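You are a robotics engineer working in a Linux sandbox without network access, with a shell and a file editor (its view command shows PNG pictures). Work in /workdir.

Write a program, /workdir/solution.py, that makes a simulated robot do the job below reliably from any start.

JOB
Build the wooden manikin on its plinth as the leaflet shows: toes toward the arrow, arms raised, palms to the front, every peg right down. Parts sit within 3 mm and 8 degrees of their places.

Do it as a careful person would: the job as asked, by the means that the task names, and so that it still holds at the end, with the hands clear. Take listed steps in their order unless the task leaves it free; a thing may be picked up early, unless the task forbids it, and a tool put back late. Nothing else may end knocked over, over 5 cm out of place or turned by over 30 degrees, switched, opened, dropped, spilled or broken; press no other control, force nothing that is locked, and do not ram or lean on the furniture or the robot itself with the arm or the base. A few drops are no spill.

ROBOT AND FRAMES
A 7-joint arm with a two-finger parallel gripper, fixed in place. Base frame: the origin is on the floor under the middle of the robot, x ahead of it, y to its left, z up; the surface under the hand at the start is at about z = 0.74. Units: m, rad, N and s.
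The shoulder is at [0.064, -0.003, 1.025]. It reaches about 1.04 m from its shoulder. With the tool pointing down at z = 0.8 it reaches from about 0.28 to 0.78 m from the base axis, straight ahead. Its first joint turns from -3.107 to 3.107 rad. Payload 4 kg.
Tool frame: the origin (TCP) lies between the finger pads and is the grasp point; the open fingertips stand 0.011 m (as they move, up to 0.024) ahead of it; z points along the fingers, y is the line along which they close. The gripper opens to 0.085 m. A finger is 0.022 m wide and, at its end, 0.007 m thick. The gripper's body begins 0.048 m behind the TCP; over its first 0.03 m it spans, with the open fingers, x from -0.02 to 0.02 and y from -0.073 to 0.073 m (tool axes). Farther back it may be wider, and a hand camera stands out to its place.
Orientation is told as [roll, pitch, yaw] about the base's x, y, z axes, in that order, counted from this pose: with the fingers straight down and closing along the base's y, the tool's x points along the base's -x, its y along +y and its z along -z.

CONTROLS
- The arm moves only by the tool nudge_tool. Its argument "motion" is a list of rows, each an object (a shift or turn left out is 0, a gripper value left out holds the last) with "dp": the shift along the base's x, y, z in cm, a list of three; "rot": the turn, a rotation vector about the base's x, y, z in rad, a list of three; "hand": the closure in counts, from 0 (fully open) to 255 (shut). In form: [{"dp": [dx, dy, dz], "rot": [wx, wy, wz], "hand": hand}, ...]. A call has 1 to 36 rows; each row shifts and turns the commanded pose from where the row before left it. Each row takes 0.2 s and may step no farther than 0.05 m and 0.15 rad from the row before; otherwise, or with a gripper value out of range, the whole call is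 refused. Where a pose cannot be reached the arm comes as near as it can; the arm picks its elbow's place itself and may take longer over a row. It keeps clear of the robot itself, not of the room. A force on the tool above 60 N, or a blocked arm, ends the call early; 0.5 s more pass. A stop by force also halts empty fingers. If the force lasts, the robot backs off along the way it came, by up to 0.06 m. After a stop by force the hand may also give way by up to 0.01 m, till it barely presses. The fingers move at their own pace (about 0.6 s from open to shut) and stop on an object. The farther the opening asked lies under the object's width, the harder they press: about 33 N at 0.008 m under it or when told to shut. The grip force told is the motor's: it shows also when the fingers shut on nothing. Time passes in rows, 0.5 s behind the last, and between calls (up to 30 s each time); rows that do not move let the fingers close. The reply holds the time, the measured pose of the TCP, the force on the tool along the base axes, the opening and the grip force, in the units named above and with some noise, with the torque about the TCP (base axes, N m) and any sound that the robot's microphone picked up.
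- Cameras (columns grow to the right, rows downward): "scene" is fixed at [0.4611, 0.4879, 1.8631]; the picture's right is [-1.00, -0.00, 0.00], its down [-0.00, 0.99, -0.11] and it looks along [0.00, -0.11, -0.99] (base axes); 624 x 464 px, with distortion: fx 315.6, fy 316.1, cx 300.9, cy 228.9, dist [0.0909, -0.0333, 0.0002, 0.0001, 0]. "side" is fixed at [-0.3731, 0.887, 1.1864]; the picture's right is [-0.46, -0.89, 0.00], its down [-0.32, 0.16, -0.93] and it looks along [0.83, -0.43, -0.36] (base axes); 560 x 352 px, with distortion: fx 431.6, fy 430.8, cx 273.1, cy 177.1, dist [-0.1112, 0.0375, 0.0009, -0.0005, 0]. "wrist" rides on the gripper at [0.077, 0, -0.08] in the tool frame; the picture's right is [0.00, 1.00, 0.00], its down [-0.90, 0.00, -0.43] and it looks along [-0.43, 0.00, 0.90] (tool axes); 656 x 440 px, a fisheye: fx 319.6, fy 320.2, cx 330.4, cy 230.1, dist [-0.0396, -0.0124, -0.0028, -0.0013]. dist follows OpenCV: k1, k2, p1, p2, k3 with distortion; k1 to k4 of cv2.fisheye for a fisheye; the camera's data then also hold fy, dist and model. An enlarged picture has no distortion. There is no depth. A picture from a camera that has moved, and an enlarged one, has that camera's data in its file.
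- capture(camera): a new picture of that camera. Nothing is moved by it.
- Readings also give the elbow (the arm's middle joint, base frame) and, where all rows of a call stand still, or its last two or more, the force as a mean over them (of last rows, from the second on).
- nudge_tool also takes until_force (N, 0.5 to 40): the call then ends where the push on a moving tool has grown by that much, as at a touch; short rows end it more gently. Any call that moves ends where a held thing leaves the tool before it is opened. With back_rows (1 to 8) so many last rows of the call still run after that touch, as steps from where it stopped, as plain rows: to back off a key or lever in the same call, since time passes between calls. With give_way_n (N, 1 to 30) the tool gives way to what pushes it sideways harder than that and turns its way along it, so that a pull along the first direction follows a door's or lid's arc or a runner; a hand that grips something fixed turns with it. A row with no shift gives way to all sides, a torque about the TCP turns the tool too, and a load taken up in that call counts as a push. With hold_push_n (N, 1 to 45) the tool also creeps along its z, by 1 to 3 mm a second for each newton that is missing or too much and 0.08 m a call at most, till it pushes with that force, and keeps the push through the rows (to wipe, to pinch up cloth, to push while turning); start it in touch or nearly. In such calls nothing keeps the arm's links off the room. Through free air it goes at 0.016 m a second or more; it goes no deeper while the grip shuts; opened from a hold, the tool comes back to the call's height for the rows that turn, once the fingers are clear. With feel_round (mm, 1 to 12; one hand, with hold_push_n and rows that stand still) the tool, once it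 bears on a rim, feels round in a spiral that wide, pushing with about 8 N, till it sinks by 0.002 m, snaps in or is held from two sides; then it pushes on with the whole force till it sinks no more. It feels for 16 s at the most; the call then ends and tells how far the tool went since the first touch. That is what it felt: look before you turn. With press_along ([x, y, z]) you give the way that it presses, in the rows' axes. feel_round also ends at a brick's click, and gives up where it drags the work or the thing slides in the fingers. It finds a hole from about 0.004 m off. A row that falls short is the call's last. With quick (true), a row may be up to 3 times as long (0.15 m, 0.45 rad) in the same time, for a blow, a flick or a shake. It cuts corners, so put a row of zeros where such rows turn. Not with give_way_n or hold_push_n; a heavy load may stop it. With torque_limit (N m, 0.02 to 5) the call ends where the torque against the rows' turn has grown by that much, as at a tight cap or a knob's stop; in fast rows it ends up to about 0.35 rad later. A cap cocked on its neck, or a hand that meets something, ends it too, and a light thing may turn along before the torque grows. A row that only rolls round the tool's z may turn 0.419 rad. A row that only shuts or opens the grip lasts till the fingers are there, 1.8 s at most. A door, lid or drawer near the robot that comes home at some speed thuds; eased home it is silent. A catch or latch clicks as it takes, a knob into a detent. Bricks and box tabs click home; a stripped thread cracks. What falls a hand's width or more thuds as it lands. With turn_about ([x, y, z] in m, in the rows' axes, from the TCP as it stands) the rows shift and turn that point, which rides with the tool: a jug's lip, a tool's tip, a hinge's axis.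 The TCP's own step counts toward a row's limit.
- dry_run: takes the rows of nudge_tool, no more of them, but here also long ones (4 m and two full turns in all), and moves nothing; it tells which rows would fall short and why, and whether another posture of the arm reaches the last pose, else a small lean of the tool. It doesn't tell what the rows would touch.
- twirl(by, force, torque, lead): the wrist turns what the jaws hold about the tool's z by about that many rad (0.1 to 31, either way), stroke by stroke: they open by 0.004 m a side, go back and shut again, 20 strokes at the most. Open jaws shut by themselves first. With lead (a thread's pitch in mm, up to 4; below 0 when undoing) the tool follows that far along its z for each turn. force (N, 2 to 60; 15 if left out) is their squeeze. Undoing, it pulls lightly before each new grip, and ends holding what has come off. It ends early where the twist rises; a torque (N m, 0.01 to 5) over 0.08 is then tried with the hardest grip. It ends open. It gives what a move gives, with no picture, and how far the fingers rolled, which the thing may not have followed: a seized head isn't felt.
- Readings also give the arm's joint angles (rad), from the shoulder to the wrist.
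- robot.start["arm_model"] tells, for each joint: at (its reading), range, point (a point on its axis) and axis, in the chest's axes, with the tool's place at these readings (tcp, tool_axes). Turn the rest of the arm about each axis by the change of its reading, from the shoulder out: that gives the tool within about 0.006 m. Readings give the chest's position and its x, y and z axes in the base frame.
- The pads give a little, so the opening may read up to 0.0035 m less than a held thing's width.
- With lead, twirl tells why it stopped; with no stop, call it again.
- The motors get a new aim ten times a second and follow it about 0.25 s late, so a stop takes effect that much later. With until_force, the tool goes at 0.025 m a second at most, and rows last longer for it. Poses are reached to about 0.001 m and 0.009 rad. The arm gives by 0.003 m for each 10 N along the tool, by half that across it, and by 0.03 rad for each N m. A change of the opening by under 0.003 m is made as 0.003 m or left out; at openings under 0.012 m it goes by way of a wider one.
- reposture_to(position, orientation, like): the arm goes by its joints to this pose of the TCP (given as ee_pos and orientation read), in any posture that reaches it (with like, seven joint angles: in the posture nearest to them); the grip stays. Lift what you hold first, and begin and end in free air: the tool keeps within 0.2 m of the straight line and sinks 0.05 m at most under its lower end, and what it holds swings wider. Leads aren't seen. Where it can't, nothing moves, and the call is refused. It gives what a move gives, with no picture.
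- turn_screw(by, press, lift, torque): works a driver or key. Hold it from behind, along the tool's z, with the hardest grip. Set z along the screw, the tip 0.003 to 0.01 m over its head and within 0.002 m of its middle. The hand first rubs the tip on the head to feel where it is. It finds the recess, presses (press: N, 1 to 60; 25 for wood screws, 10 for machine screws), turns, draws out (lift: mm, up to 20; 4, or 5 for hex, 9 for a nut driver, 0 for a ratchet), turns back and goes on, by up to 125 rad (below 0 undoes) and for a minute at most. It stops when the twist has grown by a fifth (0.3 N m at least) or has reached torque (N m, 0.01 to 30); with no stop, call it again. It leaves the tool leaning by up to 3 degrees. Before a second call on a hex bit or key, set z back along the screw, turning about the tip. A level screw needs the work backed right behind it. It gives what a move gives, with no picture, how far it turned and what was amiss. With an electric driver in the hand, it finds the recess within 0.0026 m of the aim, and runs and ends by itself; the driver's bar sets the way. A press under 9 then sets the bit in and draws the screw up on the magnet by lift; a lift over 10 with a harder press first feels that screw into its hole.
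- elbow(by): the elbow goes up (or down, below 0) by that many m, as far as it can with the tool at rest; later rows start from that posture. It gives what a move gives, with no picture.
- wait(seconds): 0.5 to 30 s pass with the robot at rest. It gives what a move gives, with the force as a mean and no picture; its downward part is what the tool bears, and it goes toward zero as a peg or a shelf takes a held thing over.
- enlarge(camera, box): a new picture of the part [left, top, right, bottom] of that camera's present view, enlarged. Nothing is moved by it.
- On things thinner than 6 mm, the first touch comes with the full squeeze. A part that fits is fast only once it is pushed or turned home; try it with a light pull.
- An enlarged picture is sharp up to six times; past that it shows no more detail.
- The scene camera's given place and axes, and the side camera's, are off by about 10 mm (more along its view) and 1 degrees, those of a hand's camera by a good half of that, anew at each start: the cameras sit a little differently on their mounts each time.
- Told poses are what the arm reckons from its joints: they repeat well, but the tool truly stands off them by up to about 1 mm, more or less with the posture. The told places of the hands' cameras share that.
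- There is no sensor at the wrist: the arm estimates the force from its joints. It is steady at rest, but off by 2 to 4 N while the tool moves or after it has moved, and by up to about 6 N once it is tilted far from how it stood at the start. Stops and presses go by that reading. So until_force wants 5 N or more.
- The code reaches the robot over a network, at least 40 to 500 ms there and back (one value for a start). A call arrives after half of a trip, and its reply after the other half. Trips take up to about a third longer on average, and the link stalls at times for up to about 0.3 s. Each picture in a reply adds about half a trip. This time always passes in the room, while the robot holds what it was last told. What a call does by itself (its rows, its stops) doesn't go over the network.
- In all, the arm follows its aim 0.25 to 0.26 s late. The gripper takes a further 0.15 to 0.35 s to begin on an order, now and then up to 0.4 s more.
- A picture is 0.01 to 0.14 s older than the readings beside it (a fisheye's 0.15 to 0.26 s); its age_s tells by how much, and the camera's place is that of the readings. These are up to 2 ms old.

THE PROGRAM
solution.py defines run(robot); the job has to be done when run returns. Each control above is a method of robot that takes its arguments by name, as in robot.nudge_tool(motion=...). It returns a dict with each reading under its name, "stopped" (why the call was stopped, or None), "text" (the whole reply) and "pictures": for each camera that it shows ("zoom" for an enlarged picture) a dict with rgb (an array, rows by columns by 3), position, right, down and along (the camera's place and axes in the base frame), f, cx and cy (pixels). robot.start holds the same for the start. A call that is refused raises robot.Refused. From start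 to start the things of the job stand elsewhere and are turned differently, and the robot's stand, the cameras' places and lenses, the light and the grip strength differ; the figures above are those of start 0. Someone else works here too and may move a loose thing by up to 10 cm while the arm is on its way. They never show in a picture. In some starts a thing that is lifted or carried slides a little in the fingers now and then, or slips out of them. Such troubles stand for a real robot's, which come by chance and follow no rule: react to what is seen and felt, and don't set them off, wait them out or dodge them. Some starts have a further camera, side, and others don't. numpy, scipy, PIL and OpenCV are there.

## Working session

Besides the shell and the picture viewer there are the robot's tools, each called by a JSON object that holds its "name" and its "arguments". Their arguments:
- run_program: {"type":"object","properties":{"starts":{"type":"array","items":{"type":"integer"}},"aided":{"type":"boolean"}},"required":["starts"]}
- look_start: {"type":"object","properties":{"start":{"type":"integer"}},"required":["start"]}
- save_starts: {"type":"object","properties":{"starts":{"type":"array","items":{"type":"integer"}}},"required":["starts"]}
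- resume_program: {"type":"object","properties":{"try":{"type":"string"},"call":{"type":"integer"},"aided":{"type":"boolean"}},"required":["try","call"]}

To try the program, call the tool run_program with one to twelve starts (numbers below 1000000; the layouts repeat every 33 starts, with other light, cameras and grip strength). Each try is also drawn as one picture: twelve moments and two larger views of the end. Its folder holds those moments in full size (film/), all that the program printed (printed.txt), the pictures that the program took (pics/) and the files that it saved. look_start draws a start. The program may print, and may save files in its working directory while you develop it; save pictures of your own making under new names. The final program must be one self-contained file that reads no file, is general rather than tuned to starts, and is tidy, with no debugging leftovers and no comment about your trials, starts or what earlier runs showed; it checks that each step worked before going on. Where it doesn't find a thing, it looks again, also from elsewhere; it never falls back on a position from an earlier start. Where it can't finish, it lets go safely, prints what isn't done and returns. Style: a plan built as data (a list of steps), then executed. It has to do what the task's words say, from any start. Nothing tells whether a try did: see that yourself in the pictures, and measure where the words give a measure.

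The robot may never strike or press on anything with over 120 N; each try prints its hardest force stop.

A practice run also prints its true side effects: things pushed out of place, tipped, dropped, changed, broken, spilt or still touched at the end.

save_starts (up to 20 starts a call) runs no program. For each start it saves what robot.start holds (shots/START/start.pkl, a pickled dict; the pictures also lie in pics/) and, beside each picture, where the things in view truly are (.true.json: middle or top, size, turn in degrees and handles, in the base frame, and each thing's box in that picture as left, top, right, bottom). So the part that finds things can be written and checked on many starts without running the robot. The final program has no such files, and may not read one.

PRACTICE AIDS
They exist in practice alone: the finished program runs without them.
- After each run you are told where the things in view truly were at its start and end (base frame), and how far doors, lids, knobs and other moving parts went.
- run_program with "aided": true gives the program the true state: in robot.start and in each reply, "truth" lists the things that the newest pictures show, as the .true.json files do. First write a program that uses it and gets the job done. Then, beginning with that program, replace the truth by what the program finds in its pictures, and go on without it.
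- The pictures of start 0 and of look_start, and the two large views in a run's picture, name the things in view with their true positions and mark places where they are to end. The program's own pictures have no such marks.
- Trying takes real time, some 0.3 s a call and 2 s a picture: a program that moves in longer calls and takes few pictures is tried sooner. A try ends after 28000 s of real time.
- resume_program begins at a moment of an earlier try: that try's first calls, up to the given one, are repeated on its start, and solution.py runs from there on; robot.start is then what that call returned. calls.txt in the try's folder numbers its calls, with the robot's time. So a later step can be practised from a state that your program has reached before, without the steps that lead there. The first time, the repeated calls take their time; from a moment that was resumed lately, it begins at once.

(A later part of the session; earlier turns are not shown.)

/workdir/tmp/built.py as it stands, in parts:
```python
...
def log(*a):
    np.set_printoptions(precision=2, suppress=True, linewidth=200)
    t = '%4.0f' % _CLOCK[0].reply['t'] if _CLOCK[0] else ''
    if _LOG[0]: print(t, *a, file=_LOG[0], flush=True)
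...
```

{"name": "run_program", "arguments": {"starts": [101,104,106,107,109,110,112,115,118,119]}}

```text
start 101: the program ran to its end; ended at 1930 s after 998 calls; force stops 0; side effects: none; picture: runs/024_start101/film.png
truly, at the start (base frame, m): weighted plinth middle [0.524, 0.317, 0.75], turned 164.0 degrees; manikin hips middle [0.078, 0.479, 0.77], turned -149.0 degrees; manikin chest middle [0.404, 0.077, 0.775], turned -52.0 degrees; manikin head middle [0.729, -0.061, 0.771], turned -140.0 degrees; manikin foot middle [0.406, 0.614, 0.754], turned -174.0 degrees; manikin shin middle [0.269, 0.467, 0.784], turned -45.0 degrees; manikin thigh middle [0.296, 0.643, 0.752], turned -122.0 degrees; manikin upper arm middle [0.599, 0.149, 0.766], turned 136.0 degrees; manikin forearm middle [0.566, -0.049, 0.769], turned 109.0 degrees; manikin hand middle [0.364, 0.32, 0.764], turned 42.0 degrees; manikin foot middle [0.471, 0.122, 0.754], turned 172.0 degrees; manikin shin middle [0.311, 0.424, 0.784], turned -45.0 degrees; manikin thigh middle [0.411, 0.169, 0.752], turned 85.0 degrees; manikin upper arm middle [0.701, 0.051, 0.766], turned -44.0 degrees; manikin forearm middle [0.766, 0.201, 0.769], turned -112.0 degrees; manikin hand middle [0.409, 0.26, 0.764], turned 87.0 degrees
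truly, at the end (base frame, m): weighted plinth middle [0.524, 0.317, 0.75], turned 164.0 degrees; manikin hips middle [0.522, 0.31, 0.934], turned -16.0 degrees; manikin chest middle [0.522, 0.31, 0.987], turned 164.0 degrees; manikin head middle [0.522, 0.31, 1.041], turned -106.0 degrees; manikin foot middle [0.542, 0.319, 0.767], turned 163.0 degrees; manikin shin middle [0.506, 0.315, 0.812], turned 164.0 degrees; manikin thigh middle [0.506, 0.315, 0.877], turned 74.0 degrees; manikin upper arm middle [0.58, 0.293, 1.02], turned -16.0 degrees; manikin forearm middle [0.437, 0.334, 1.057], turned 74.0 degrees; manikin hand middle [0.608, 0.284, 1.098], turned 164.0 degrees; manikin foot middle [0.51, 0.329, 0.767], turned 164.0 degrees; manikin shin middle [0.538, 0.305, 0.812], turned 73.0 degrees; manikin thigh middle [0.538, 0.305, 0.877], turned 74.0 degrees; manikin upper arm middle [0.464, 0.327, 1.02], turned 164.0 degrees; manikin forearm middle [0.607, 0.285, 1.057], turned -16.0 degrees; manikin hand middle [0.436, 0.335, 1.098], turned 164.0 degrees
Trouble: the hips is not where it was
The manikin is built.

start 104: the program ran to its end; ended at 1962 s after 1043 calls; force stops 0; side effects: none; picture: runs/024_start104/film.png
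truly, at the start (base frame, m): weighted plinth middle [0.415, 0.08, 0.75], turned -76.0 degrees; manikin hips middle [0.614, 0.32, 0.77], turned -92.0 degrees; manikin chest middle [0.729, -0.098, 0.775], turned 123.0 degrees; manikin head middle [0.581, -0.37, 0.771], turned -158.0 degrees; manikin foot middle [0.299, 0.272, 0.754], turned 155.0 degrees; manikin shin middle [0.438, 0.336, 0.784], turned -95.0 degrees; manikin thigh middle [0.559, 0.161, 0.752], turned 75.0 degrees; manikin upper arm middle [0.587, 0.037, 0.747], turned 27.0 degrees; manikin forearm middle [0.643, -0.066, 0.769], turned 179.0 degrees; manikin hand middle [0.356, -0.068, 0.764], turned -170.0 degrees; manikin foot middle [0.286, 0.015, 0.754], turned -113.0 degrees; manikin shin middle [0.433, 0.276, 0.784], turned -95.0 degrees; manikin thigh middle [0.508, 0.453, 0.752], turned -99.0 degrees; manikin upper arm middle [0.47, -0.281, 0.766], turned -90.0 degrees; manikin forearm middle [0.322, -0.254, 0.769], turned 27.0 degrees; manikin hand middle [0.499, -0.042, 0.764], turned 110.0 degrees
truly, at the end (base frame, m): weighted plinth middle [0.415, 0.08, 0.75], turned -75.0 degrees; manikin hips middle [0.422, 0.082, 0.934], turned -75.0 degrees; manikin chest middle [0.422, 0.082, 0.987], turned -75.0 degrees; manikin head middle [0.422, 0.082, 1.041], turned 105.0 degrees; manikin foot middle [0.412, 0.062, 0.767], turned -76.0 degrees; manikin shin middle [0.426, 0.065, 0.812], turned -166.0 degrees; manikin thigh middle [0.427, 0.065, 0.877], turned -165.0 degrees; manikin upper arm middle [0.407, 0.14, 1.02], turned 105.0 degrees; manikin forearm middle [0.399, 0.167, 1.057], turned -75.0 degrees; manikin hand middle [0.399, 0.168, 1.098], turned -75.0 degrees; manikin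 foot middle [0.404, 0.095, 0.767], turned -76.0 degrees; manikin shin middle [0.418, 0.098, 0.812], turned 104.0 degrees; manikin thigh middle [0.418, 0.098, 0.877], turned -165.0 degrees; manikin upper arm middle [0.438, 0.023, 1.02], turned -75.0 degrees; manikin forearm middle [0.445, -0.004, 1.057], turned -75.0 degrees; manikin hand middle [0.446, -0.005, 1.098], turned -75.0 degrees
Trouble: the hips is not where it was
The manikin is built.

start 106: the program ran to its end; ended at 1611 s after 971 calls; force stops 0; side effects: none; picture: runs/024_start106/film.png
truly, at the start (base frame, m): weighted plinth middle [0.481, -0.022, 0.75], turned 8.0 degrees; manikin hips middle [0.361, 0.094, 0.77], turned 83.0 degrees; manikin chest middle [0.296, -0.265, 0.775], turned 84.0 degrees; manikin head middle [0.701, -0.255, 0.771], turned -171.0 degrees; manikin foot middle [0.678, 0.239, 0.754], turned -170.0 degrees; manikin shin middle [0.47, 0.24, 0.784], turned -90.0 degrees; manikin thigh middle [0.666, -0.076, 0.752], turned -70.0 degrees; manikin upper arm middle [0.579, -0.249, 0.766], turned 89.0 degrees; manikin forearm middle [0.491, -0.271, 0.769], turned 27.0 degrees; manikin hand middle [0.624, -0.105, 0.764], turned -6.0 degrees; manikin foot middle [0.619, 0.015, 0.754], turned 167.0 degrees; manikin shin middle [0.47, 0.18, 0.784], turned -90.0 degrees; manikin thigh middle [0.403, 0.327, 0.752], turned -158.0 degrees; manikin upper arm middle [0.576, -0.39, 0.766], turned -91.0 degrees; manikin forearm middle [0.482, -0.196, 0.769], turned 132.0 degrees; manikin hand middle [0.43, -0.118, 0.764], turned 129.0 degrees
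truly, at the end (base frame, m): weighted plinth middle [0.481, -0.022, 0.75], turned 8.0 degrees; manikin hips middle [0.48, -0.014, 0.934], turned -172.0 degrees; manikin chest middle [0.48, -0.014, 0.987], turned -172.0 degrees; manikin head middle [0.48, -0.014, 1.041], turned -172.0 degrees; manikin foot middle [0.499, -0.026, 0.767], turned 8.0 degrees; manikin shin middle [0.463, -0.017, 0.812], turned 98.0 degrees; manikin thigh middle [0.463, -0.017, 0.877], turned -172.0 degrees; manikin upper arm middle [0.42, -0.023, 1.02], turned -172.0 degrees; manikin forearm middle [0.568, -0.002, 1.057], turned 8.0 degrees; manikin hand middle [0.569, -0.002, 1.098], turned 8.0 degrees; manikin foot middle [0.465, -0.031, 0.767], turned 8.0 degrees; manikin shin middle [0.497, -0.012, 0.812], turned -82.0 degrees; manikin thigh middle [0.497, -0.012, 0.877], turned -82.0 degrees; manikin upper arm middle [0.54, -0.006, 1.02], turned 8.0 degrees; manikin forearm middle [0.392, -0.027, 1.057], turned -82.0 degrees; manikin hand middle [0.391, -0.027, 1.098], turned -172.0 degrees
The manikin is built.

start 107: the program ran to its end; ended at 1796 s after 926 calls; force stops 0; side effects: none; picture: runs/024_start107/film.png
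truly, at the start (base frame, m): weighted plinth middle [0.408, 0.321, 0.75], turned -134.0 degrees; manikin hips middle [0.248, 0.323, 0.77], turned 19.0 degrees; manikin chest middle [0.716, 0.272, 0.775], turned 19.0 degrees; manikin head middle [0.717, 0.007, 0.771], turned -91.0 degrees; manikin foot middle [0.461, 0.466, 0.754], turned 53.0 degrees; manikin shin middle [0.233, 0.502, 0.784], turned -45.0 degrees; manikin thigh middle [0.454, 0.54, 0.751], turned -153.0 degrees; manikin upper arm middle [0.573, 0.222, 0.766], turned 135.0 degrees; manikin forearm middle [0.433, 0.162, 0.769], turned -87.0 degrees; manikin hand middle [0.524, 0.161, 0.764], turned 36.0 degrees; manikin foot middle [0.312, 0.207, 0.754], turned -168.0 degrees; manikin shin middle [0.276, 0.46, 0.784], turned -45.0 degrees; manikin thigh middle [0.551, 0.369, 0.752], turned 155.0 degrees; manikin upper arm middle [0.674, 0.122, 0.766], turned -45.0 degrees; manikin forearm middle [0.621, 0.036, 0.769], turned -2.0 degrees; manikin hand middle [0.389, 0.142, 0.764], turned -1.0 degrees
truly, at the end (base frame, m): weighted plinth middle [0.408, 0.321, 0.75], turned -134.0 degrees; manikin hips middle [0.413, 0.316, 0.934], turned -133.0 degrees; manikin chest middle [0.413, 0.316, 0.987], turned 47.0 degrees; manikin head middle [0.413, 0.316, 1.041], turned 137.0 degrees; manikin foot middle [0.391, 0.313, 0.767], turned -134.0 degrees; manikin shin middle [0.401, 0.303, 0.812], turned -134.0 degrees; manikin thigh middle [0.401, 0.303, 0.877], turned 47.0 degrees; manikin upper arm middle [0.372, 0.271, 1.02], turned -133.0 degrees; manikin forearm middle [0.474, 0.38, 1.057], turned -133.0 degrees; manikin hand middle [0.351, 0.25, 1.098], turned 47.0 degrees; manikin foot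 middle [0.414, 0.338, 0.767], turned -134.0 degrees; manikin shin middle [0.425, 0.328, 0.812], turned -134.0 degrees; manikin thigh middle [0.425, 0.328, 0.877], turned 47.0 degrees; manikin upper arm middle [0.455, 0.36, 1.02], turned 47.0 degrees; manikin forearm middle [0.352, 0.251, 1.057], turned -43.0 degrees; manikin hand middle [0.474, 0.381, 1.098], turned -133.0 degrees
The manikin is built.

start 109: the program ran to its end; ended at 2057 s after 1246 calls; force stops 0; side effects: none; picture: runs/024_start109/film.png
truly, at the start (base frame, m): weighted plinth middle [0.482, 0.403, 0.75], turned -50.0 degrees; manikin hips middle [0.102, 0.6, 0.77], turned 161.0 degrees; manikin chest middle [0.73, 0.407, 0.775], turned -46.0 degrees; manikin head middle [0.8, 0.267, 0.771], turned -73.0 degrees; manikin foot middle [0.206, 0.421, 0.754], turned -53.0 degrees; manikin shin middle [0.266, 0.532, 0.784], turned -46.0 degrees; manikin thigh middle [0.438, 0.251, 0.752], turned 35.0 degrees; manikin upper arm middle [0.608, 0.199, 0.766], turned 135.0 degrees; manikin forearm middle [0.575, 0.029, 0.769], turned 167.0 degrees; manikin hand middle [0.454, 0.301, 0.764], turned -78.0 degrees; manikin foot middle [0.216, 0.686, 0.754], turned 133.0 degrees; manikin shin middle [0.308, 0.489, 0.784], turned -46.0 degrees; manikin thigh middle [0.366, 0.651, 0.752], turned -141.0 degrees; manikin upper arm middle [0.707, 0.099, 0.766], turned -45.0 degrees; manikin forearm middle [0.864, 0.204, 0.769], turned 56.0 degrees; manikin hand middle [0.594, 0.116, 0.764], turned -76.0 degrees
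truly, at the end (base frame, m): weighted plinth middle [0.482, 0.403, 0.75], turned -50.0 degrees; manikin hips middle [0.488, 0.408, 0.934], turned 130.0 degrees; manikin chest middle [0.488, 0.408, 0.987], turned -50.0 degrees; manikin head middle [0.488, 0.408, 1.041], turned 40.0 degrees; manikin foot middle [0.488, 0.386, 0.767], turned -50.0 degrees; manikin shin middle [0.477, 0.421, 0.812], turned -140.0 degrees; manikin thigh middle [0.477, 0.421, 0.877], turned -140.0 degrees; manikin upper arm middle [0.449, 0.454, 1.02], turned 130.0 degrees; manikin forearm middle [0.431, 0.475, 1.057], turned 130.0 degrees; manikin hand middle [0.545, 0.339, 1.098], turned -50.0 degrees; manikin foot middle [0.466, 0.412, 0.767], turned -50.0 degrees; manikin shin middle [0.499, 0.395, 0.812], turned -140.0 degrees; manikin thigh middle [0.499, 0.395, 0.877], turned -140.0 degrees; manikin upper arm middle [0.527, 0.361, 1.02], turned -50.0 degrees; manikin forearm middle [0.545, 0.34, 1.057], turned 130.0 degrees; manikin hand middle [0.43, 0.476, 1.098], turned 130.0 degrees
Trouble: the hips is not where it was
Trouble: the hips is not where it was
Trouble: the chest slipped out of the fingers
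The manikin is built.

start 110: the program ran to its end; ended at 1900 s after 969 calls; force stops 0; side effects: none; picture: runs/024_start110/film.png
truly, at the start (base frame, m): weighted plinth middle [0.445, 0.273, 0.75], turned -41.0 degrees; manikin hips middle [0.351, 0.637, 0.77], turned -65.0 degrees; manikin chest middle [0.239, 0.256, 0.775], turned -42.0 degrees; manikin head middle [0.77, 0.263, 0.771], turned -175.0 degrees; manikin foot middle [0.303, 0.326, 0.754], turned 81.0 degrees; manikin shin middle [0.233, 0.502, 0.784], turned -45.0 degrees; manikin thigh middle [0.093, 0.549, 0.752], turned 73.0 degrees; manikin upper arm middle [0.564, 0.136, 0.76], turned 46.0 degrees; manikin forearm middle [0.437, 0.152, 0.769], turned -37.0 degrees; manikin hand middle [0.575, 0.365, 0.764], turned -75.0 degrees; manikin foot middle [0.332, 0.173, 0.754], turned -43.0 degrees; manikin shin middle [0.276, 0.46, 0.784], turned -45.0 degrees; manikin thigh middle [0.198, 0.463, 0.752], turned -114.0 degrees; manikin upper arm middle [0.672, 0.063, 0.766], turned -45.0 degrees; manikin forearm middle [0.653, 0.301, 0.769], turned -108.0 degrees; manikin hand middle [0.321, 0.25, 0.764], turned 13.0 degrees
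truly, at the end (base frame, m): weighted plinth middle [0.445, 0.273, 0.75], turned -41.0 degrees; manikin hips middle [0.45, 0.279, 0.934], turned 139.0 degrees; manikin chest middle [0.45, 0.279, 0.987], turned 139.0 degrees; manikin head middle [0.45, 0.279, 1.041], turned 139.0 degrees; manikin foot middle [0.428, 0.279, 0.767], turned -41.0 degrees; manikin shin middle [0.437, 0.29, 0.812], turned -41.0 degrees; manikin thigh middle [0.463, 0.268, 0.877], turned 49.0 degrees; manikin upper arm middle [0.404, 0.319, 1.02], turned 139.0 degrees; manikin forearm middle [0.517, 0.222, 1.057], turned -131.0 degrees; manikin hand middle [0.382, 0.338, 1.098], turned -41.0 degrees; manikin foot middle [0.453, 0.257, 0.767], turned -41.0 degrees; manikin shin middle [0.463, 0.268, 0.812], turned -41.0 degrees; manikin thigh middle [0.437, 0.29, 0.877], turned 49.0 degrees; manikin upper arm middle [0.496, 0.24, 1.02], turned -41.0 degrees; manikin forearm middle [0.383, 0.337, 1.057], turned 49.0 degrees; manikin hand middle [0.518, 0.221, 1.098], turned 139.0 degrees
Trouble: the head is not where it was
The manikin is built.

start 112: the program ran to its end; ended at 1708 s after 955 calls; force stops 0; side effects: none; picture: runs/024_start112/film.png
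truly, at the start (base frame, m): weighted plinth middle [0.366, 0.41, 0.75], turned -46.0 degrees; manikin hips middle [0.09, 0.434, 0.77], turned 113.0 degrees; manikin chest middle [0.727, 0.157, 0.775], turned -125.0 degrees; manikin head middle [0.564, 0.452, 0.771], turned -119.0 degrees; manikin foot middle [0.255, 0.733, 0.754], turned -180.0 degrees; manikin shin middle [0.127, 0.608, 0.784], turned -45.0 degrees; manikin thigh middle [0.277, 0.517, 0.752], turned -48.0 degrees; manikin upper arm middle [0.437, 0.294, 0.76], turned -80.0 degrees; manikin forearm middle [0.248, 0.389, 0.769], turned -55.0 degrees; manikin hand middle [0.395, 0.518, 0.764], turned -5.0 degrees; manikin foot middle [0.265, 0.338, 0.754], turned -66.0 degrees; manikin shin middle [0.17, 0.566, 0.784], turned -45.0 degrees; manikin thigh middle [0.34, 0.577, 0.752], turned 8.0 degrees; manikin upper arm middle [0.563, 0.162, 0.766], turned -46.0 degrees; manikin forearm middle [0.712, 0.356, 0.769], turned 169.0 degrees; manikin hand middle [0.47, 0.066, 0.764], turned -136.0 degrees
truly, at the end (base frame, m): weighted plinth middle [0.365, 0.408, 0.75], turned -46.0 degrees; manikin hips middle [0.37, 0.413, 0.934], turned -46.0 degrees; manikin chest middle [0.37, 0.413, 0.987], turned -46.0 degrees; manikin head middle [0.37, 0.413, 1.041], turned -46.0 degrees; manikin foot middle [0.348, 0.415, 0.767], turned -46.0 degrees; manikin shin middle [0.382, 0.401, 0.812], turned -46.0 degrees; manikin thigh middle [0.382, 0.401, 0.877], turned -136.0 degrees; manikin upper arm middle [0.412, 0.369, 1.02], turned -46.0 degrees; manikin forearm middle [0.432, 0.349, 1.057], turned 44.0 degrees; manikin hand middle [0.309, 0.478, 1.098], turned -46.0 degrees; manikin foot middle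 [0.372, 0.391, 0.767], turned -46.0 degrees; manikin shin middle [0.359, 0.425, 0.812], turned 44.0 degrees; manikin thigh middle [0.359, 0.425, 0.877], turned -136.0 degrees; manikin upper arm middle [0.329, 0.457, 1.02], turned 134.0 degrees; manikin forearm middle [0.31, 0.477, 1.057], turned -46.0 degrees; manikin hand middle [0.433, 0.348, 1.098], turned -46.0 degrees
The manikin is built.

start 115: the program ran to its end; ended at 1784 s after 917 calls; force stops 0; side effects: none; picture: runs/024_start115/film.png
truly, at the start (base frame, m): weighted plinth middle [0.461, 0.32, 0.75], turned -45.0 degrees; manikin hips middle [0.2, 0.664, 0.77], turned -46.0 degrees; manikin chest middle [0.476, 0.482, 0.775], turned 136.0 degrees; manikin head middle [0.636, 0.334, 0.771], turned -47.0 degrees; manikin foot middle [0.158, 0.555, 0.762], turned 30.0 degrees; manikin shin middle [0.228, 0.478, 0.784], turned -38.0 degrees; manikin thigh middle [0.397, 0.266, 0.752], turned 17.0 degrees; manikin upper arm middle [0.466, 0.18, 0.747], turned 36.0 degrees; manikin forearm middle [0.259, 0.341, 0.769], turned -138.0 degrees; manikin hand middle [0.596, 0.016, 0.764], turned -151.0 degrees; manikin foot middle [0.32, 0.378, 0.765], turned -128.0 degrees; manikin shin middle [0.275, 0.44, 0.784], turned -38.0 degrees; manikin thigh middle [0.371, 0.21, 0.752], turned -129.0 degrees; manikin upper arm middle [0.7, 0.03, 0.766], turned -48.0 degrees; manikin forearm middle [0.589, 0.298, 0.769], turned 163.0 degrees; manikin hand middle [0.354, 0.157, 0.764], turned -107.0 degrees
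truly, at the end (base frame, m): weighted plinth middle [0.461, 0.32, 0.75], turned -45.0 degrees; manikin hips middle [0.467, 0.325, 0.934], turned -45.0 degrees; manikin chest middle [0.467, 0.325, 0.987], turned -45.0 degrees; manikin head middle [0.467, 0.326, 1.041], turned -45.0 degrees; manikin foot middle [0.444, 0.327, 0.767], turned -45.0 degrees; manikin shin middle [0.479, 0.313, 0.812], turned -45.0 degrees; manikin thigh middle [0.479, 0.313, 0.877], turned -135.0 degrees; manikin upper arm middle [0.424, 0.368, 1.02], turned 135.0 degrees; manikin forearm middle [0.529, 0.263, 1.057], turned 45.0 degrees; manikin hand middle [0.403, 0.389, 1.098], turned -45.0 degrees; manikin foot middle [0.468, 0.303, 0.767], turned -45.0 degrees; manikin shin middle [0.455, 0.337, 0.812], turned -45.0 degrees; manikin thigh middle [0.455, 0.337, 0.877], turned 45.0 degrees; manikin upper arm middle [0.51, 0.283, 1.02], turned -45.0 degrees; manikin forearm middle [0.404, 0.388, 1.057], turned -45.0 degrees; manikin hand middle [0.53, 0.262, 1.098], turned -45.0 degrees
The manikin is built.

start 118: the program ran to its end; ended at 1943 s after 1132 calls; force stops 0; side effects: none; picture: runs/024_start118/film.png
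truly, at the start (base frame, m): weighted plinth middle [0.398, 0.546, 0.75], turned 49.0 degrees; manikin hips middle [0.057, 0.582, 0.77], turned -163.0 degrees; manikin chest middle [0.382, 0.138, 0.775], turned 93.0 degrees; manikin head middle [0.392, 0.399, 0.771], turned -177.0 degrees; manikin foot middle [0.245, 0.761, 0.754], turned -138.0 degrees; manikin shin middle [0.175, 0.654, 0.784], turned -44.0 degrees; manikin thigh middle [0.525, 0.492, 0.752], turned 164.0 degrees; manikin upper arm middle [0.502, 0.292, 0.766], turned 135.0 degrees; manikin forearm middle [0.581, 0.487, 0.769], turned -47.0 degrees; manikin hand middle [0.371, 0.326, 0.764], turned -178.0 degrees; manikin foot middle [0.063, 0.798, 0.754], turned -93.0 degrees; manikin shin middle [0.218, 0.612, 0.784], turned -44.0 degrees; manikin thigh middle [0.311, 0.362, 0.752], turned -107.0 degrees; manikin upper arm middle [0.602, 0.192, 0.766], turned -45.0 degrees; manikin forearm middle [0.631, 0.367, 0.769], turned -121.0 degrees; manikin hand middle [0.504, 0.146, 0.764], turned -129.0 degrees
truly, at the end (base frame, m): weighted plinth middle [0.398, 0.546, 0.75], turned 49.0 degrees; manikin hips middle [0.392, 0.551, 0.934], turned 49.0 degrees; manikin chest middle [0.392, 0.551, 0.987], turned -131.0 degrees; manikin head middle [0.392, 0.551, 1.041], turned 49.0 degrees; manikin foot middle [0.392, 0.529, 0.767], turned 49.0 degrees; manikin shin middle [0.381, 0.538, 0.812], turned -41.0 degrees; manikin thigh middle [0.381, 0.538, 0.877], turned 139.0 degrees; manikin upper arm middle [0.353, 0.506, 1.021], turned -131.0 degrees; manikin forearm middle [0.334, 0.485, 1.057], turned 49.0 degrees; manikin hand middle [0.451, 0.618, 1.098], turned -131.0 degrees; manikin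 foot middle [0.415, 0.554, 0.767], turned 49.0 degrees; manikin shin middle [0.404, 0.564, 0.812], turned 48.0 degrees; manikin thigh middle [0.404, 0.564, 0.877], turned -131.0 degrees; manikin upper arm middle [0.432, 0.597, 1.02], turned 49.0 degrees; manikin forearm middle [0.451, 0.618, 1.057], turned -131.0 degrees; manikin hand middle [0.36, 0.533, 0.766], turned 47.0 degrees
Trouble: the right foot cannot be set in as it lies in the fingers
Trouble: there is no clear way
Trouble: there is no clear way
Trouble: there is no clear way
Trouble: there is no clear way
Trouble: there is no clear way
Trouble: there is no clear way
Trouble: there is no clear way
Trouble: there is no clear way
Trouble: there is no clear way
Trouble: there is no clear way
Trouble: there is no clear way
Trouble: there is no clear way
Trouble: there is no clear way
Trouble: there is no clear way
Trouble: there is no clear way
Trouble: there is no clear way
Given up: there were too many tries in vain
The manikin is built.

start 119: the program ran to its end; ended at 1848 s after 942 calls; force stops 0; side effects: none; picture: runs/024_start119/film.png
truly, at the start (base frame, m): weighted plinth middle [0.502, 0.0, 0.75], turned -90.0 degrees; manikin hips middle [0.367, 0.1, 0.77], turned -42.0 degrees; manikin chest middle [0.721, -0.228, 0.775], turned 62.0 degrees; manikin head middle [0.374, -0.084, 0.771], turned -108.0 degrees; manikin foot middle [0.651, 0.419, 0.754], turned 132.0 degrees; manikin shin middle [0.462, 0.291, 0.784], turned -88.0 degrees; manikin thigh middle [0.642, 0.145, 0.752], turned 166.0 degrees; manikin upper arm middle [0.463, -0.181, 0.766], turned 90.0 degrees; manikin forearm middle [0.679, -0.154, 0.769], turned 86.0 degrees; manikin hand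 middle [0.437, -0.097, 0.764], turned 59.0 degrees; manikin foot middle [0.294, 0.168, 0.754], turned -21.0 degrees; manikin shin middle [0.465, 0.231, 0.784], turned -88.0 degrees; manikin thigh middle [0.639, 0.233, 0.752], turned -67.0 degrees; manikin upper arm middle [0.515, -0.457, 0.747], turned 91.0 degrees; manikin forearm middle [0.603, -0.051, 0.769], turned 64.0 degrees; manikin hand middle [0.375, 0.012, 0.764], turned 62.0 degrees
truly, at the end (base frame, m): weighted plinth middle [0.503, 0.0, 0.75], turned -90.0 degrees; manikin hips middle [0.511, 0.0, 0.934], turned -91.0 degrees; manikin chest middle [0.511, 0.0, 0.987], turned 89.0 degrees; manikin head middle [0.511, 0.0, 1.041], turned -1.0 degrees; manikin foot middle [0.496, -0.017, 0.767], turned -91.0 degrees; manikin shin middle [0.511, -0.017, 0.812], turned 0.0 degrees; manikin thigh middle [0.511, -0.017, 0.877], turned -1.0 degrees; manikin upper arm middle [0.512, 0.061, 1.02], turned 89.0 degrees; manikin forearm middle [0.509, -0.088, 1.057], turned -1.0 degrees; manikin hand middle [0.512, 0.09, 1.098], turned 89.0 degrees; manikin foot middle [0.496, 0.017, 0.767], turned -91.0 degrees; manikin shin middle [0.511, 0.017, 0.812], turned 89.0 degrees; manikin thigh middle [0.511, 0.017, 0.877], turned -1.0 degrees; manikin upper arm middle [0.51, -0.061, 1.02], turned -91.0 degrees; manikin forearm middle [0.512, 0.089, 1.057], turned 179.0 degrees; manikin hand middle [0.509, -0.09, 1.098], turned 89.0 degrees
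Trouble: the hips is not where it was
The manikin is built.
```

```bash
cd /workdir && tail -60 runs/024_start118/log.txt | cut -c1-190
```

```text
1697       seek [0.25 0.23 0.23] [ 0.25  2.43 -0.94] 0.71
1697    socket forearm [ 0.23 -0.   -0.23] [ 0.04 -0.01 -0.1 ] 0.77
1706    lined up 2 [-0.01 -0.02 -0.31] [ 0.27  0.07 -0.2 ]
1706       seek [0. 0. 0.] [0. 0. 0.] 0.74
1706       seek [-0.09  0.    0.1 ] [-0.04 -1.64  0.24] 0.75
1706       seek [-0.27  0.01  0.28] [ 0.03 -1.25  0.3 ] 0.75
1706    slid? 0.4 mm, 0.74 -> 0.75
1708    lined up 0 [-0.11 -0.02 -0.31] [ 0.27  0.07 -0.2 ]
1712    down to -2.1 [0.6 1.6 1.5]
1713       seek [-0.  0. -0.] [0. 0. 0.] 0.69
1713       seek [-0.01 -0.03  0.08] [-0.33 -0.06  0.14] 0.69
1713       seek [-0.27 -0.01  0.33] [-0.23 -0.01  0.27] 0.70
1713    slid? 0.2 mm, 0.69 -> 0.70
1713    miss [ 0.39 -0.63 -2.32]
1729    socket forearm [-0.47  0.73 -0.23] [-0.23  0.03  0.04] 0.80
1729    SITS left hand [-0.03  0.07 -0.12] [-1.21  0.88 -0.94] 0.91
1729 == right hand cost 1.11 final w 21.0 tilts 15 15 tcp [ 0.   -3.18 28.86]
1742    at pick [-0.12 -0.04  0.28] [-0.37 -0.3   0.45] 0.92
1747    open 6.5 [ 0.08  0.42 -0.25]
1748    closed 20.5 for 21.0 [ 0.4 -1.4  0.4] 21.0
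1760       seek [ 0. -0. -0.] [0. 0. 0.] 0.21
1760       seek [-0.2  -0.6   0.03] [-1.77  1.64 -2.19] 0.48
1760       seek [-0.2  -0.6   0.03] [-1.77  1.64 -2.19] 0.48
1760    socket forearm [ 0.36 -0.16 -0.09] [0.73 0.28 0.3 ] 0.71
1768    lined up 0 [ 0.04  0.34 -0.62] [ 0.05 -0.28  0.24]
1768       seek [ 0. -0.  0.] [0. 0. 0.] 0.48
1768       seek [-0.   -0.02  0.14] [-0.17  0.3  -1.02] 0.48
1768       seek [-2.18  0.26  3.26] [-0.15 13.83 -0.83] 0.56
1768    slid? 3.8 mm, 0.48 -> 0.56
1771    lined up 0 [ 0.03  0.33 -0.62] [ 0.04 -0.28  0.24]
1775    down to -0.9 [-0.3 -0.1  2.2]
1776       seek [-0. -0. -0.] [0. 0. 0.] 0.56
1776       seek [0.01 0.03 0.12] [-0.27  0.43 -0.9 ] 0.56
1776       seek [0.   0.11 0.77] [-0.24  5.9  -1.02] 0.59
1776    slid? 2.2 mm, 0.56 -> 0.59
1776    miss [ 0.36 -0.19 -1.21]
1794    socket forearm [-0.36  0.7   0.02] [ 0.17  0.12 -0.02] 0.63
1794    SITS right hand [0.14 0.2  6.4 ] [ 1.68 -1.76  0.23] 0.21
1808    socket forearm [ 0.02  0.13 -0.08] [ 0.04  0.03 -0.02] 0.68
1808    SITS right hand [ 0.13 -0.06  2.73] [-1.68  0.38  0.5 ] 0.16
1814       reposture refused [1.5006094242815171, 0.1359060384031635, 0.0, 1.4418730972395541, 0.6298613252485133, 1.3190596441067708, 0.5229034811704251] [1.173, 0.157, -0.393, 1.429, 0.7, 
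1822    socket forearm [ 0.01 -0.04 -0.04] [-0.08 -0.02  0.11] 0.72
1822    SITS right hand [-0.03 -0.07 -0.68] [-0.07 -0.32  0.25] 0.18
1828 TROUBLE there is no clear way
1835 TROUBLE there is no clear way
1841 TROUBLE there is no clear way
1849 TROUBLE there is no clear way
1856 TROUBLE there is no clear way
1863 TROUBLE there is no clear way
1870 TROUBLE there is no clear way
1877 TROUBLE there is no clear way
1884 TROUBLE there is no clear way
1891 TROUBLE there is no clear way
1899 TROUBLE there is no clear way
1906 TROUBLE there is no clear way
1914 TROUBLE there is no clear way
1920 TROUBLE there is no clear way
1927 TROUBLE there is no clear way
1935 TROUBLE there is no clear way
1943 END [] cpu 393
```

View /workdir/runs/024_start118/film.png

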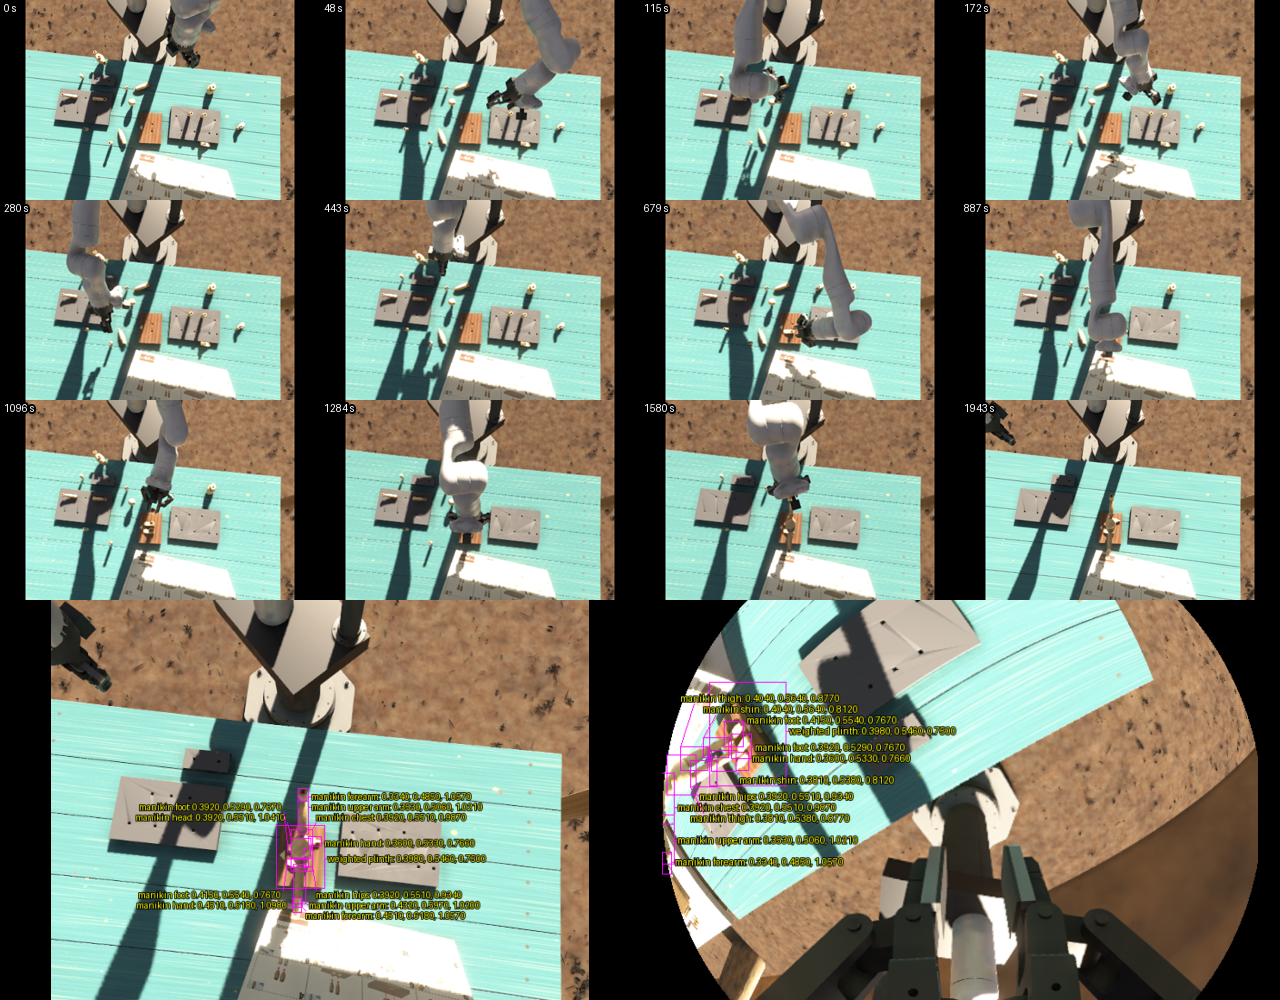

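```bash
cd /workdir && ls runs/024_start118/k*.pkl | tail -12; cat tmp/k.py; tail -22 runs/024_start118/calls.txt | cut -c1-150 | head -5; grep -n "short\|refused" runs/024_*/log.txt | cut -c1-220 | head -20
```

```text
runs/024_start118/k071_over.pkl
runs/024_start118/k072_over.pkl
runs/024_start118/k073_down.pkl
runs/024_start118/k074_sits.pkl
runs/024_start118/k075_aim.pkl
runs/024_start118/k076_held.pkl
runs/024_start118/k077_over.pkl
runs/024_start118/k078_over.pkl
runs/024_start118/k079_down.pkl
runs/024_start118/k080_sits.pkl
runs/024_start118/k081_sits.pkl
runs/024_start118/k082_sits.pkl
import sys; sys.path.insert(0,'/workdir/dev')
from dv import *
ims=[]
for pat in sys.argv[2:]:
  for f in sorted(glob.glob(pat)):
    d=unpack(pickle.load(open(f,'rb'))); t=f.split('_')[-1][:-4]; n=len(ims)
    if t=='aim': ims+=[draw(v,d[1]) for v in d[2]]+[draw(v,[Part(d[4].kind,v.tool@inverse(d[3][-1].tool)@d[4].pose)]) for v in d[3]]
    if t in('over','down'): ims.append(draw(d[2],[d[3]],d[1]))
    if t=='held':
        for v in d[1]: ims.append(draw(v.carried_to(d[1][-1].tool),[d[0]]))
    if t=='sits': ims+=[draw(v,[d[1]]) for v in d[2]]
    if t in('gone','socket'): ims+=[draw(v,[d[0]]) for v in d[1]]
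    if t=='miss': ims+=[v.raw[...,::-1].copy() for v in d[1]]
    if t in('again','wide'): ims+=[v.raw[...,::-1].copy() for v in d[1]]
    for im in ims[n:]: cv2.putText(im,f.split('/')[-1][:-4],(5,25),0,.8,(255,0,255),2)
c=int(sys.argv[1]); mont(ims,'/workdir/tmp/a.png',c,min(440,1800//c))
1110 1903.7 s nudge_tool
1111 1905.3 s nudge_tool
1112 1906.4 s wait
1113 1906.5 s enlarge
1114 1911.1 s nudge_tool
runs/024_start101/log.txt:5: 107    short tray 0.96 [318.02 475.62 749.29] [2.12 0.31 0.  ]
runs/024_start104/log.txt:7: 106    short tray 0.93 [475.65 302.78 749.73] [ 1.2  -0.35  0.  ]
runs/024_start106/log.txt:5: 111    short tray 0.96 [509.99 210.33 749.25] [-1.01 -0.67  0.  ]
runs/024_start107/log.txt:5: 109    short tray 0.95 [283.35 511.31 749.18] [ 0.74 -0.16  0.  ]
runs/024_start109/log.txt:7:  96    short tray 0.89 [314.25 538.89 748.78] [-0.73 -0.66  0.  ]
runs/024_start109/log.txt:9: 129       reposture refused [1.5422919216990993, 0.27696633136811755, 0.0, 2.143111543375537, 0.607909359525449, 0.6092632363412646, 0.26395616862231164] [1.274, 0.298, -0.326, 2.133, 0.742, 
runs/024_start110/log.txt:7: 110    short tray 0.88 [283.48 510.3  748.85] [-2.42  0.45  0.  ]
runs/024_start110/log.txt:265:1244    short tray 0.85 [285.01 509.97 748.42] [ 1.24 -2.01 -0.  ]
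runs/024_start112/log.txt:5:  94    short tray 0.95 [175.8  616.04 749.36] [0.21 1.64 0.  ]
runs/024_start112/log.txt:146: 806       reposture refused [0.42463502822103116, 0.9889803904596058, 0.0, 1.4597135636288976, -1.1381574425221448, 1.5773248414361252, 2.498048606407581] [-0.148, 1.545, -1.454, 1.433, 0.1
runs/024_start112/log.txt:394:1565       reposture refused [1.558462522258976, 0.11999291923247712, 0.0, 1.45401235026773, 0.6361728790274457, 1.354003077233652, 0.5048800050793496] [1.157, 0.147, -0.476, 1.442, 0.714, 1
runs/024_start115/log.txt:7: 103    short tray 0.90 [276.5  492.64 749.37] [-0.9   0.06  0.  ]
runs/024_start118/log.txt:7:  90    short tray 0.88 [224.29 662.85 748.35] [-1.66 -0.79  0.  ]
runs/024_start118/log.txt:451:1814       reposture refused [1.5006094242815171, 0.1359060384031635, 0.0, 1.4418730972395541, 0.6298613252485133, 1.3190596441067708, 0.5229034811704251] [1.173, 0.157, -0.393, 1.429, 0.7, 
runs/024_start119/log.txt:6: 100    short tray 0.95 [503.54 265.26 748.88] [-0.54  1.29  0.  ]
```

```bash
cd /workdir && python3 tmp/k.py 4 'runs/024_start118/k075*' 'runs/024_start118/k07[789]*' 'runs/024_start118/k080*'
```

```text
(no output)
```

View /workdir/tmp/a.png

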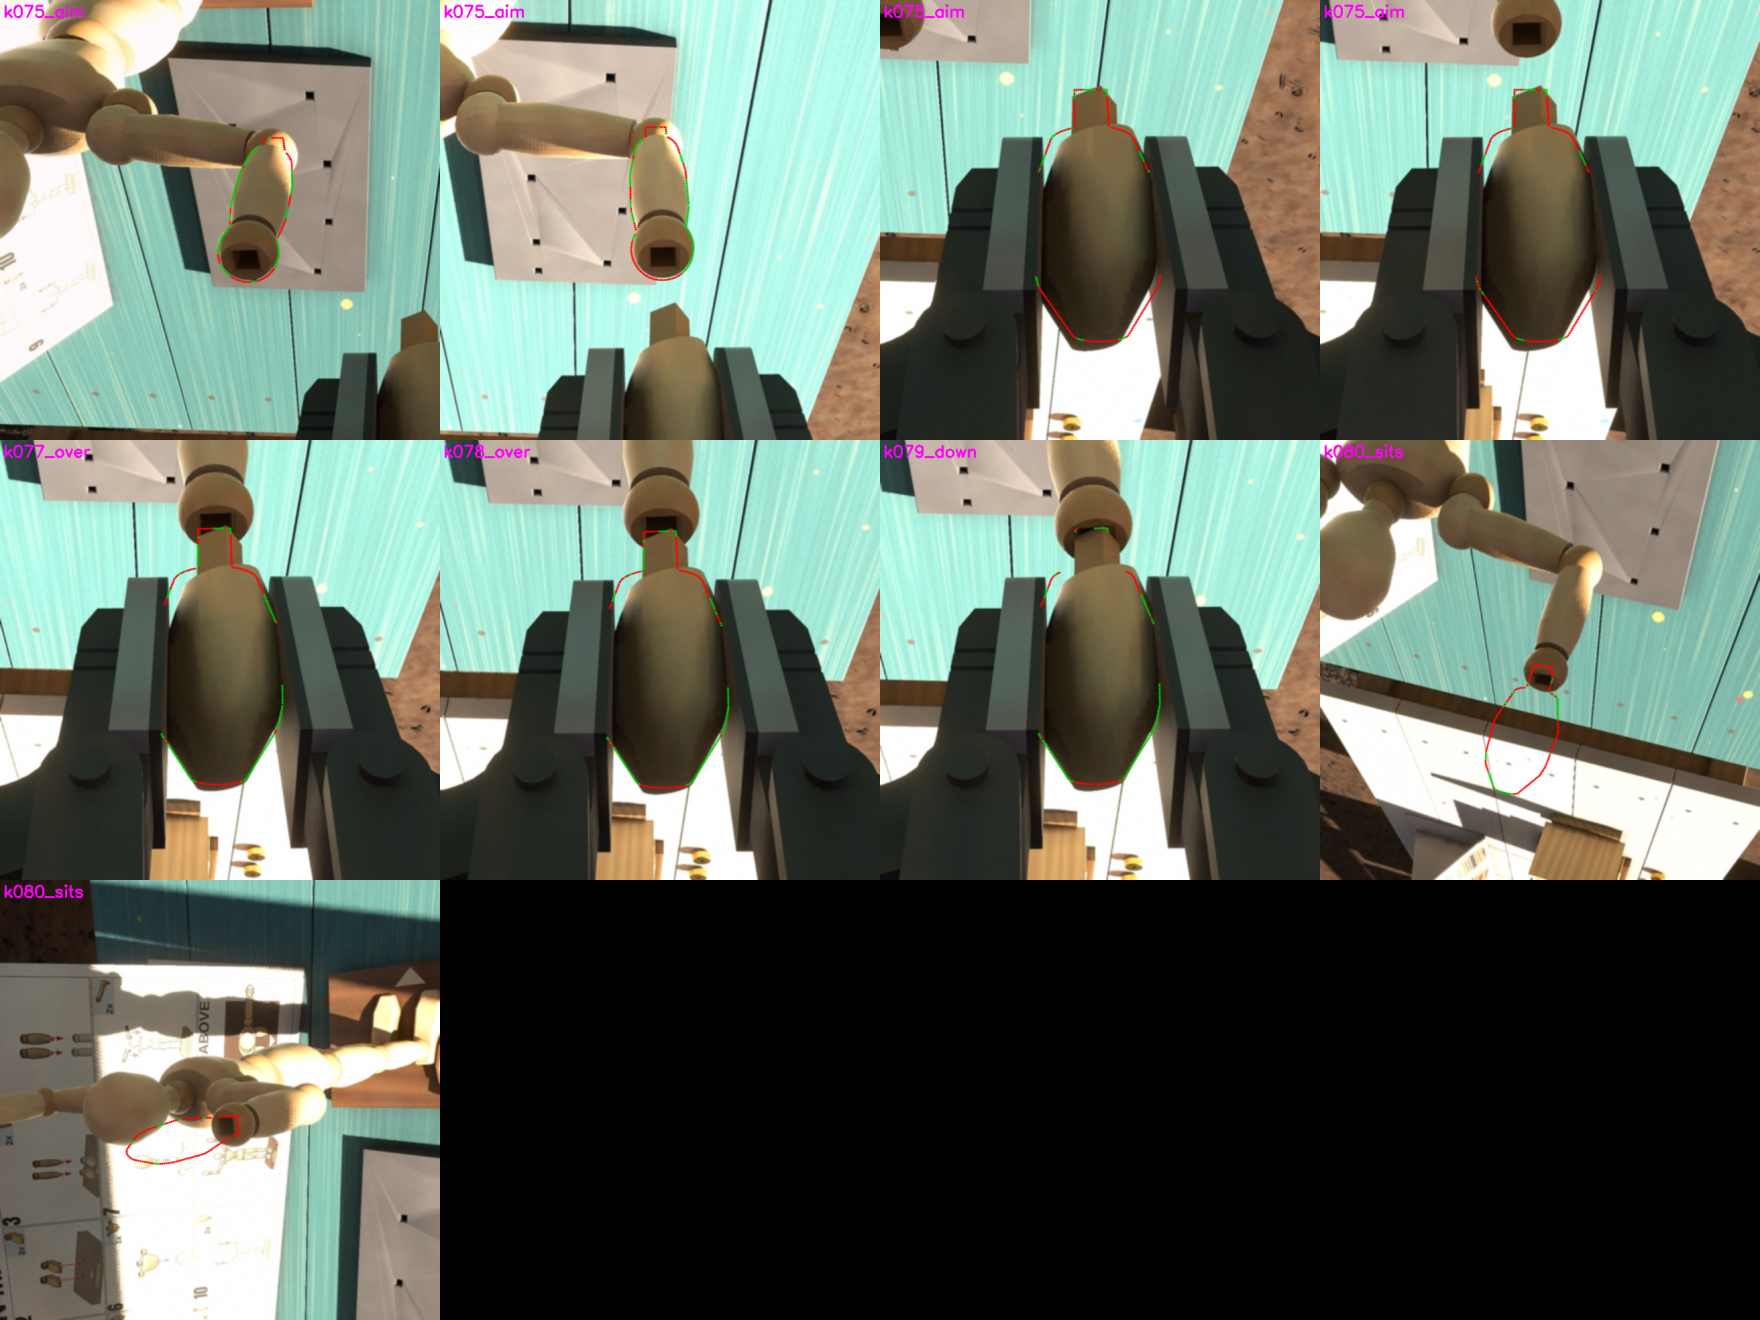

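```bash
cd /workdir && cat > tmp/g1.py <<'E'
import glob,re,sys,collections
rows=[]
for f in sorted(glob.glob('/workdir/runs/01[5-8]_*/log.txt')+glob.glob('/workdir/runs/02[4-9]_*/log.txt')+glob.glob('/workdir/runs/0[3-9]?_*/log.txt')):
    L=open(f).read().split('\n')
    for i,l in enumerate(L):
        m=re.match(r'\s*(\d+) == (?:left |right )?(.*?) cost \S+ (final|rest \d+) w (\S+) tilts (\d+) (\d+)',l)
        if not m: continue
        j=i+1; seeks=[]; closed=None; downs=[]
        while j<len(L) and '==' not in L[j]:
            if 'closed' in L[j]: closed=L[j].split()[2]
            if 'seek' in L[j]: seeks.append(L[j])
            if 'down to' in L[j]: downs.append(L[j].split('down to')[1])
            j+=1
        if len(seeks)>=3:
            best=max(seeks[1:3],key=lambda s: float(s.split()[-1]))
            rows.append((m[2],float(m[4]),m[3],f.split('/')[-2],m[1],closed,float(best.split()[-1]),best.split('seek')[1],downs))
by=collections.defaultdict(list)
for r in rows: by[(r[0],round(r[1]/3)*3)].append(r)
for k in sorted(by):
    v=sorted(r[6] for r in by[k]); print(k,len(v),v[:4],v[len(v)//2])
if len(sys.argv)>1:
  for r in rows:
    if r[0]==sys.argv[1] and r[1]>float(sys.argv[2]): print(r[1:8], r[8][:2])
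E
python3 tmp/g1.py hand 18
```

```text
('chest', 15) 5 [0.82, 0.87, 0.91, 0.95] 0.91
('chest', 36) 20 [0.76, 0.85, 0.86, 0.88] 0.94
('chest', 69) 1 [0.92] 0.92
('foot', 9) 3 [0.7, 0.87, 0.9] 0.87
('foot', 12) 4 [0.77, 0.79, 0.82, 0.82] 0.82
('foot', 15) 56 [0.64, 0.77, 0.79, 0.82] 0.95
('foot', 21) 1 [1.04] 1.04
('foot', 51) 1 [1.01] 1.01
('forearm', 15) 40 [0.75, 0.77, 0.77, 0.78] 0.87
('hand', 12) 30 [0.61, 0.63, 0.65, 0.66] 0.77
('hand', 21) 10 [0.34, 0.48, 0.78, 0.79] 0.84
('hand', 45) 8 [0.93, 0.93, 0.95, 0.95] 0.95
('head', 33) 24 [0.59, 0.67, 0.69, 0.73] 0.78
('hips', 30) 1 [1.05] 1.05
('hips', 36) 20 [0.88, 0.88, 0.88, 0.89] 0.93
('hips', 57) 20 [0.8, 0.81, 0.82, 0.82] 0.9
('shin', 18) 48 [0.68, 0.76, 0.76, 0.8] 0.89
('thigh', 21) 6 [0.78, 0.81, 0.88, 0.98] 0.98
('thigh', 24) 46 [0.66, 0.72, 0.74, 0.75] 0.91
('thigh', 75) 1 [0.79] 0.79
('upper arm', 15) 44 [0.2, 0.73, 0.75, 0.76] 0.91
('upper arm', 18) 1 [0.71] 0.71
('upper arm', 72) 5 [0.92, 0.93, 0.93, 0.94] 0.93
(21.0, 'final', '017_start0', '1480', '20.8', 0.91, ' [-0.23  0.09  0.13] [-0.1   0.04  0.05] 0.91') [' -2.4 [-0.2  0.7  0.4]']
(21.0, 'final', '017_start0', '1539', '20.8', 0.88, ' [ 0.63 -0.03  0.37] [-0.54  0.4   0.1 ] 0.88') [' -1.4 [ 0.9 -1.1  3.8]']
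(21.0, 'final', '018_start17', '2541', '21.1', 0.91, ' [-1.1   0.56  0.68] [-0.58  0.93 -0.27] 0.91') [' -0.9 [-1.6 -0.2  3.5]']
(21.0, 'final', '018_start18', '1829', '20.5', 0.78, ' [-0.05 -0.29 -0.11] [-0.49  0.35  0.47] 0.78') [' -1.7 [-0.4 -1.1 -0.4]']
(46.4, 'rest 92', '018_start24', '2084', '47.3', 0.93, ' [-0.28 -0.27 -1.46] [-2.03 -0.4   0.77] 0.93') []
(46.4, 'rest 92', '018_start24', '2227', '47.3', 0.95, ' [-0.08  0.52  0.21] [ 0.49 -0.37 -0.31] 0.95') []
(46.4, 'rest 92', '018_start24', '2296', '47.3', 0.96, ' [0.44 0.49 0.39] [-0.47 -0.1  -0.31] 0.96') []
(46.4, 'rest 92', '018_start24', '2366', '47.3', 0.96, ' [ 0.52  0.68 -0.4 ] [ 1.23 -0.44 -0.56] 0.96') []
(46.4, 'rest 92', '018_start24', '2432', '47.3', 0.96, ' [-0.26  0.6   0.29] [-0.59  0.1   0.16] 0.96') []
(46.4, 'rest 92', '018_start24', '2489', '47.3', 0.95, ' [0.59 0.49 0.03] [-0.42  0.12  0.48] 0.95') []
(21.0, 'rest 92', '018_start24', '2538', '20.1', 0.34, ' [-4.7  -0.56 -2.14] [  0.18 -13.94  -1.53] 0.34') []
(46.4, 'rest 92', '018_start24', '2603', '47.3', 0.95, ' [-0.05  0.62 -0.25] [ 1.64 -0.3  -0.22] 0.95') []
(46.4, 'rest 92', '018_start24', '2669', '47.3', 0.93, ' [1.   0.51 0.04] [-0.63  0.22  0.24] 0.93') []
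(21.0, 'final', '024_start101', '1680', '20.5', 0.84, ' [-0.15  0.02  0.11] [-0.63  0.36  0.05] 0.84') [' -2.6 [-2.2  0.2  0.8]']
(20.4, 'final', '024_start107', '1573', '20.4', 0.79, ' [ 0.04 -0.65 -0.19] [0.97 0.24 0.88] 0.79') [' -2.8 [-0.2  0.1  1.7]']
(20.4, 'final', '024_start109', '1843', '21.3', 0.81, ' [0.78 0.06 0.49] [0.4  0.74 0.26] 0.81') [' -1.5 [-0.2  2.5  3.7]']
(21.0, 'final', '024_start109', '1926', '20.6', 0.9, ' [ 0.57 -0.06  0.51] [0.45 0.8  0.18] 0.90') [' -2.7 [-0.4 -0.5 -0.4]']
(21.0, 'final', '024_start118', '1729', '20.5', 0.48, ' [-0.2  -0.6   0.03] [-1.77  1.64 -2.19] 0.48') [' -0.9 [-0.3 -0.1  2.2]']
```

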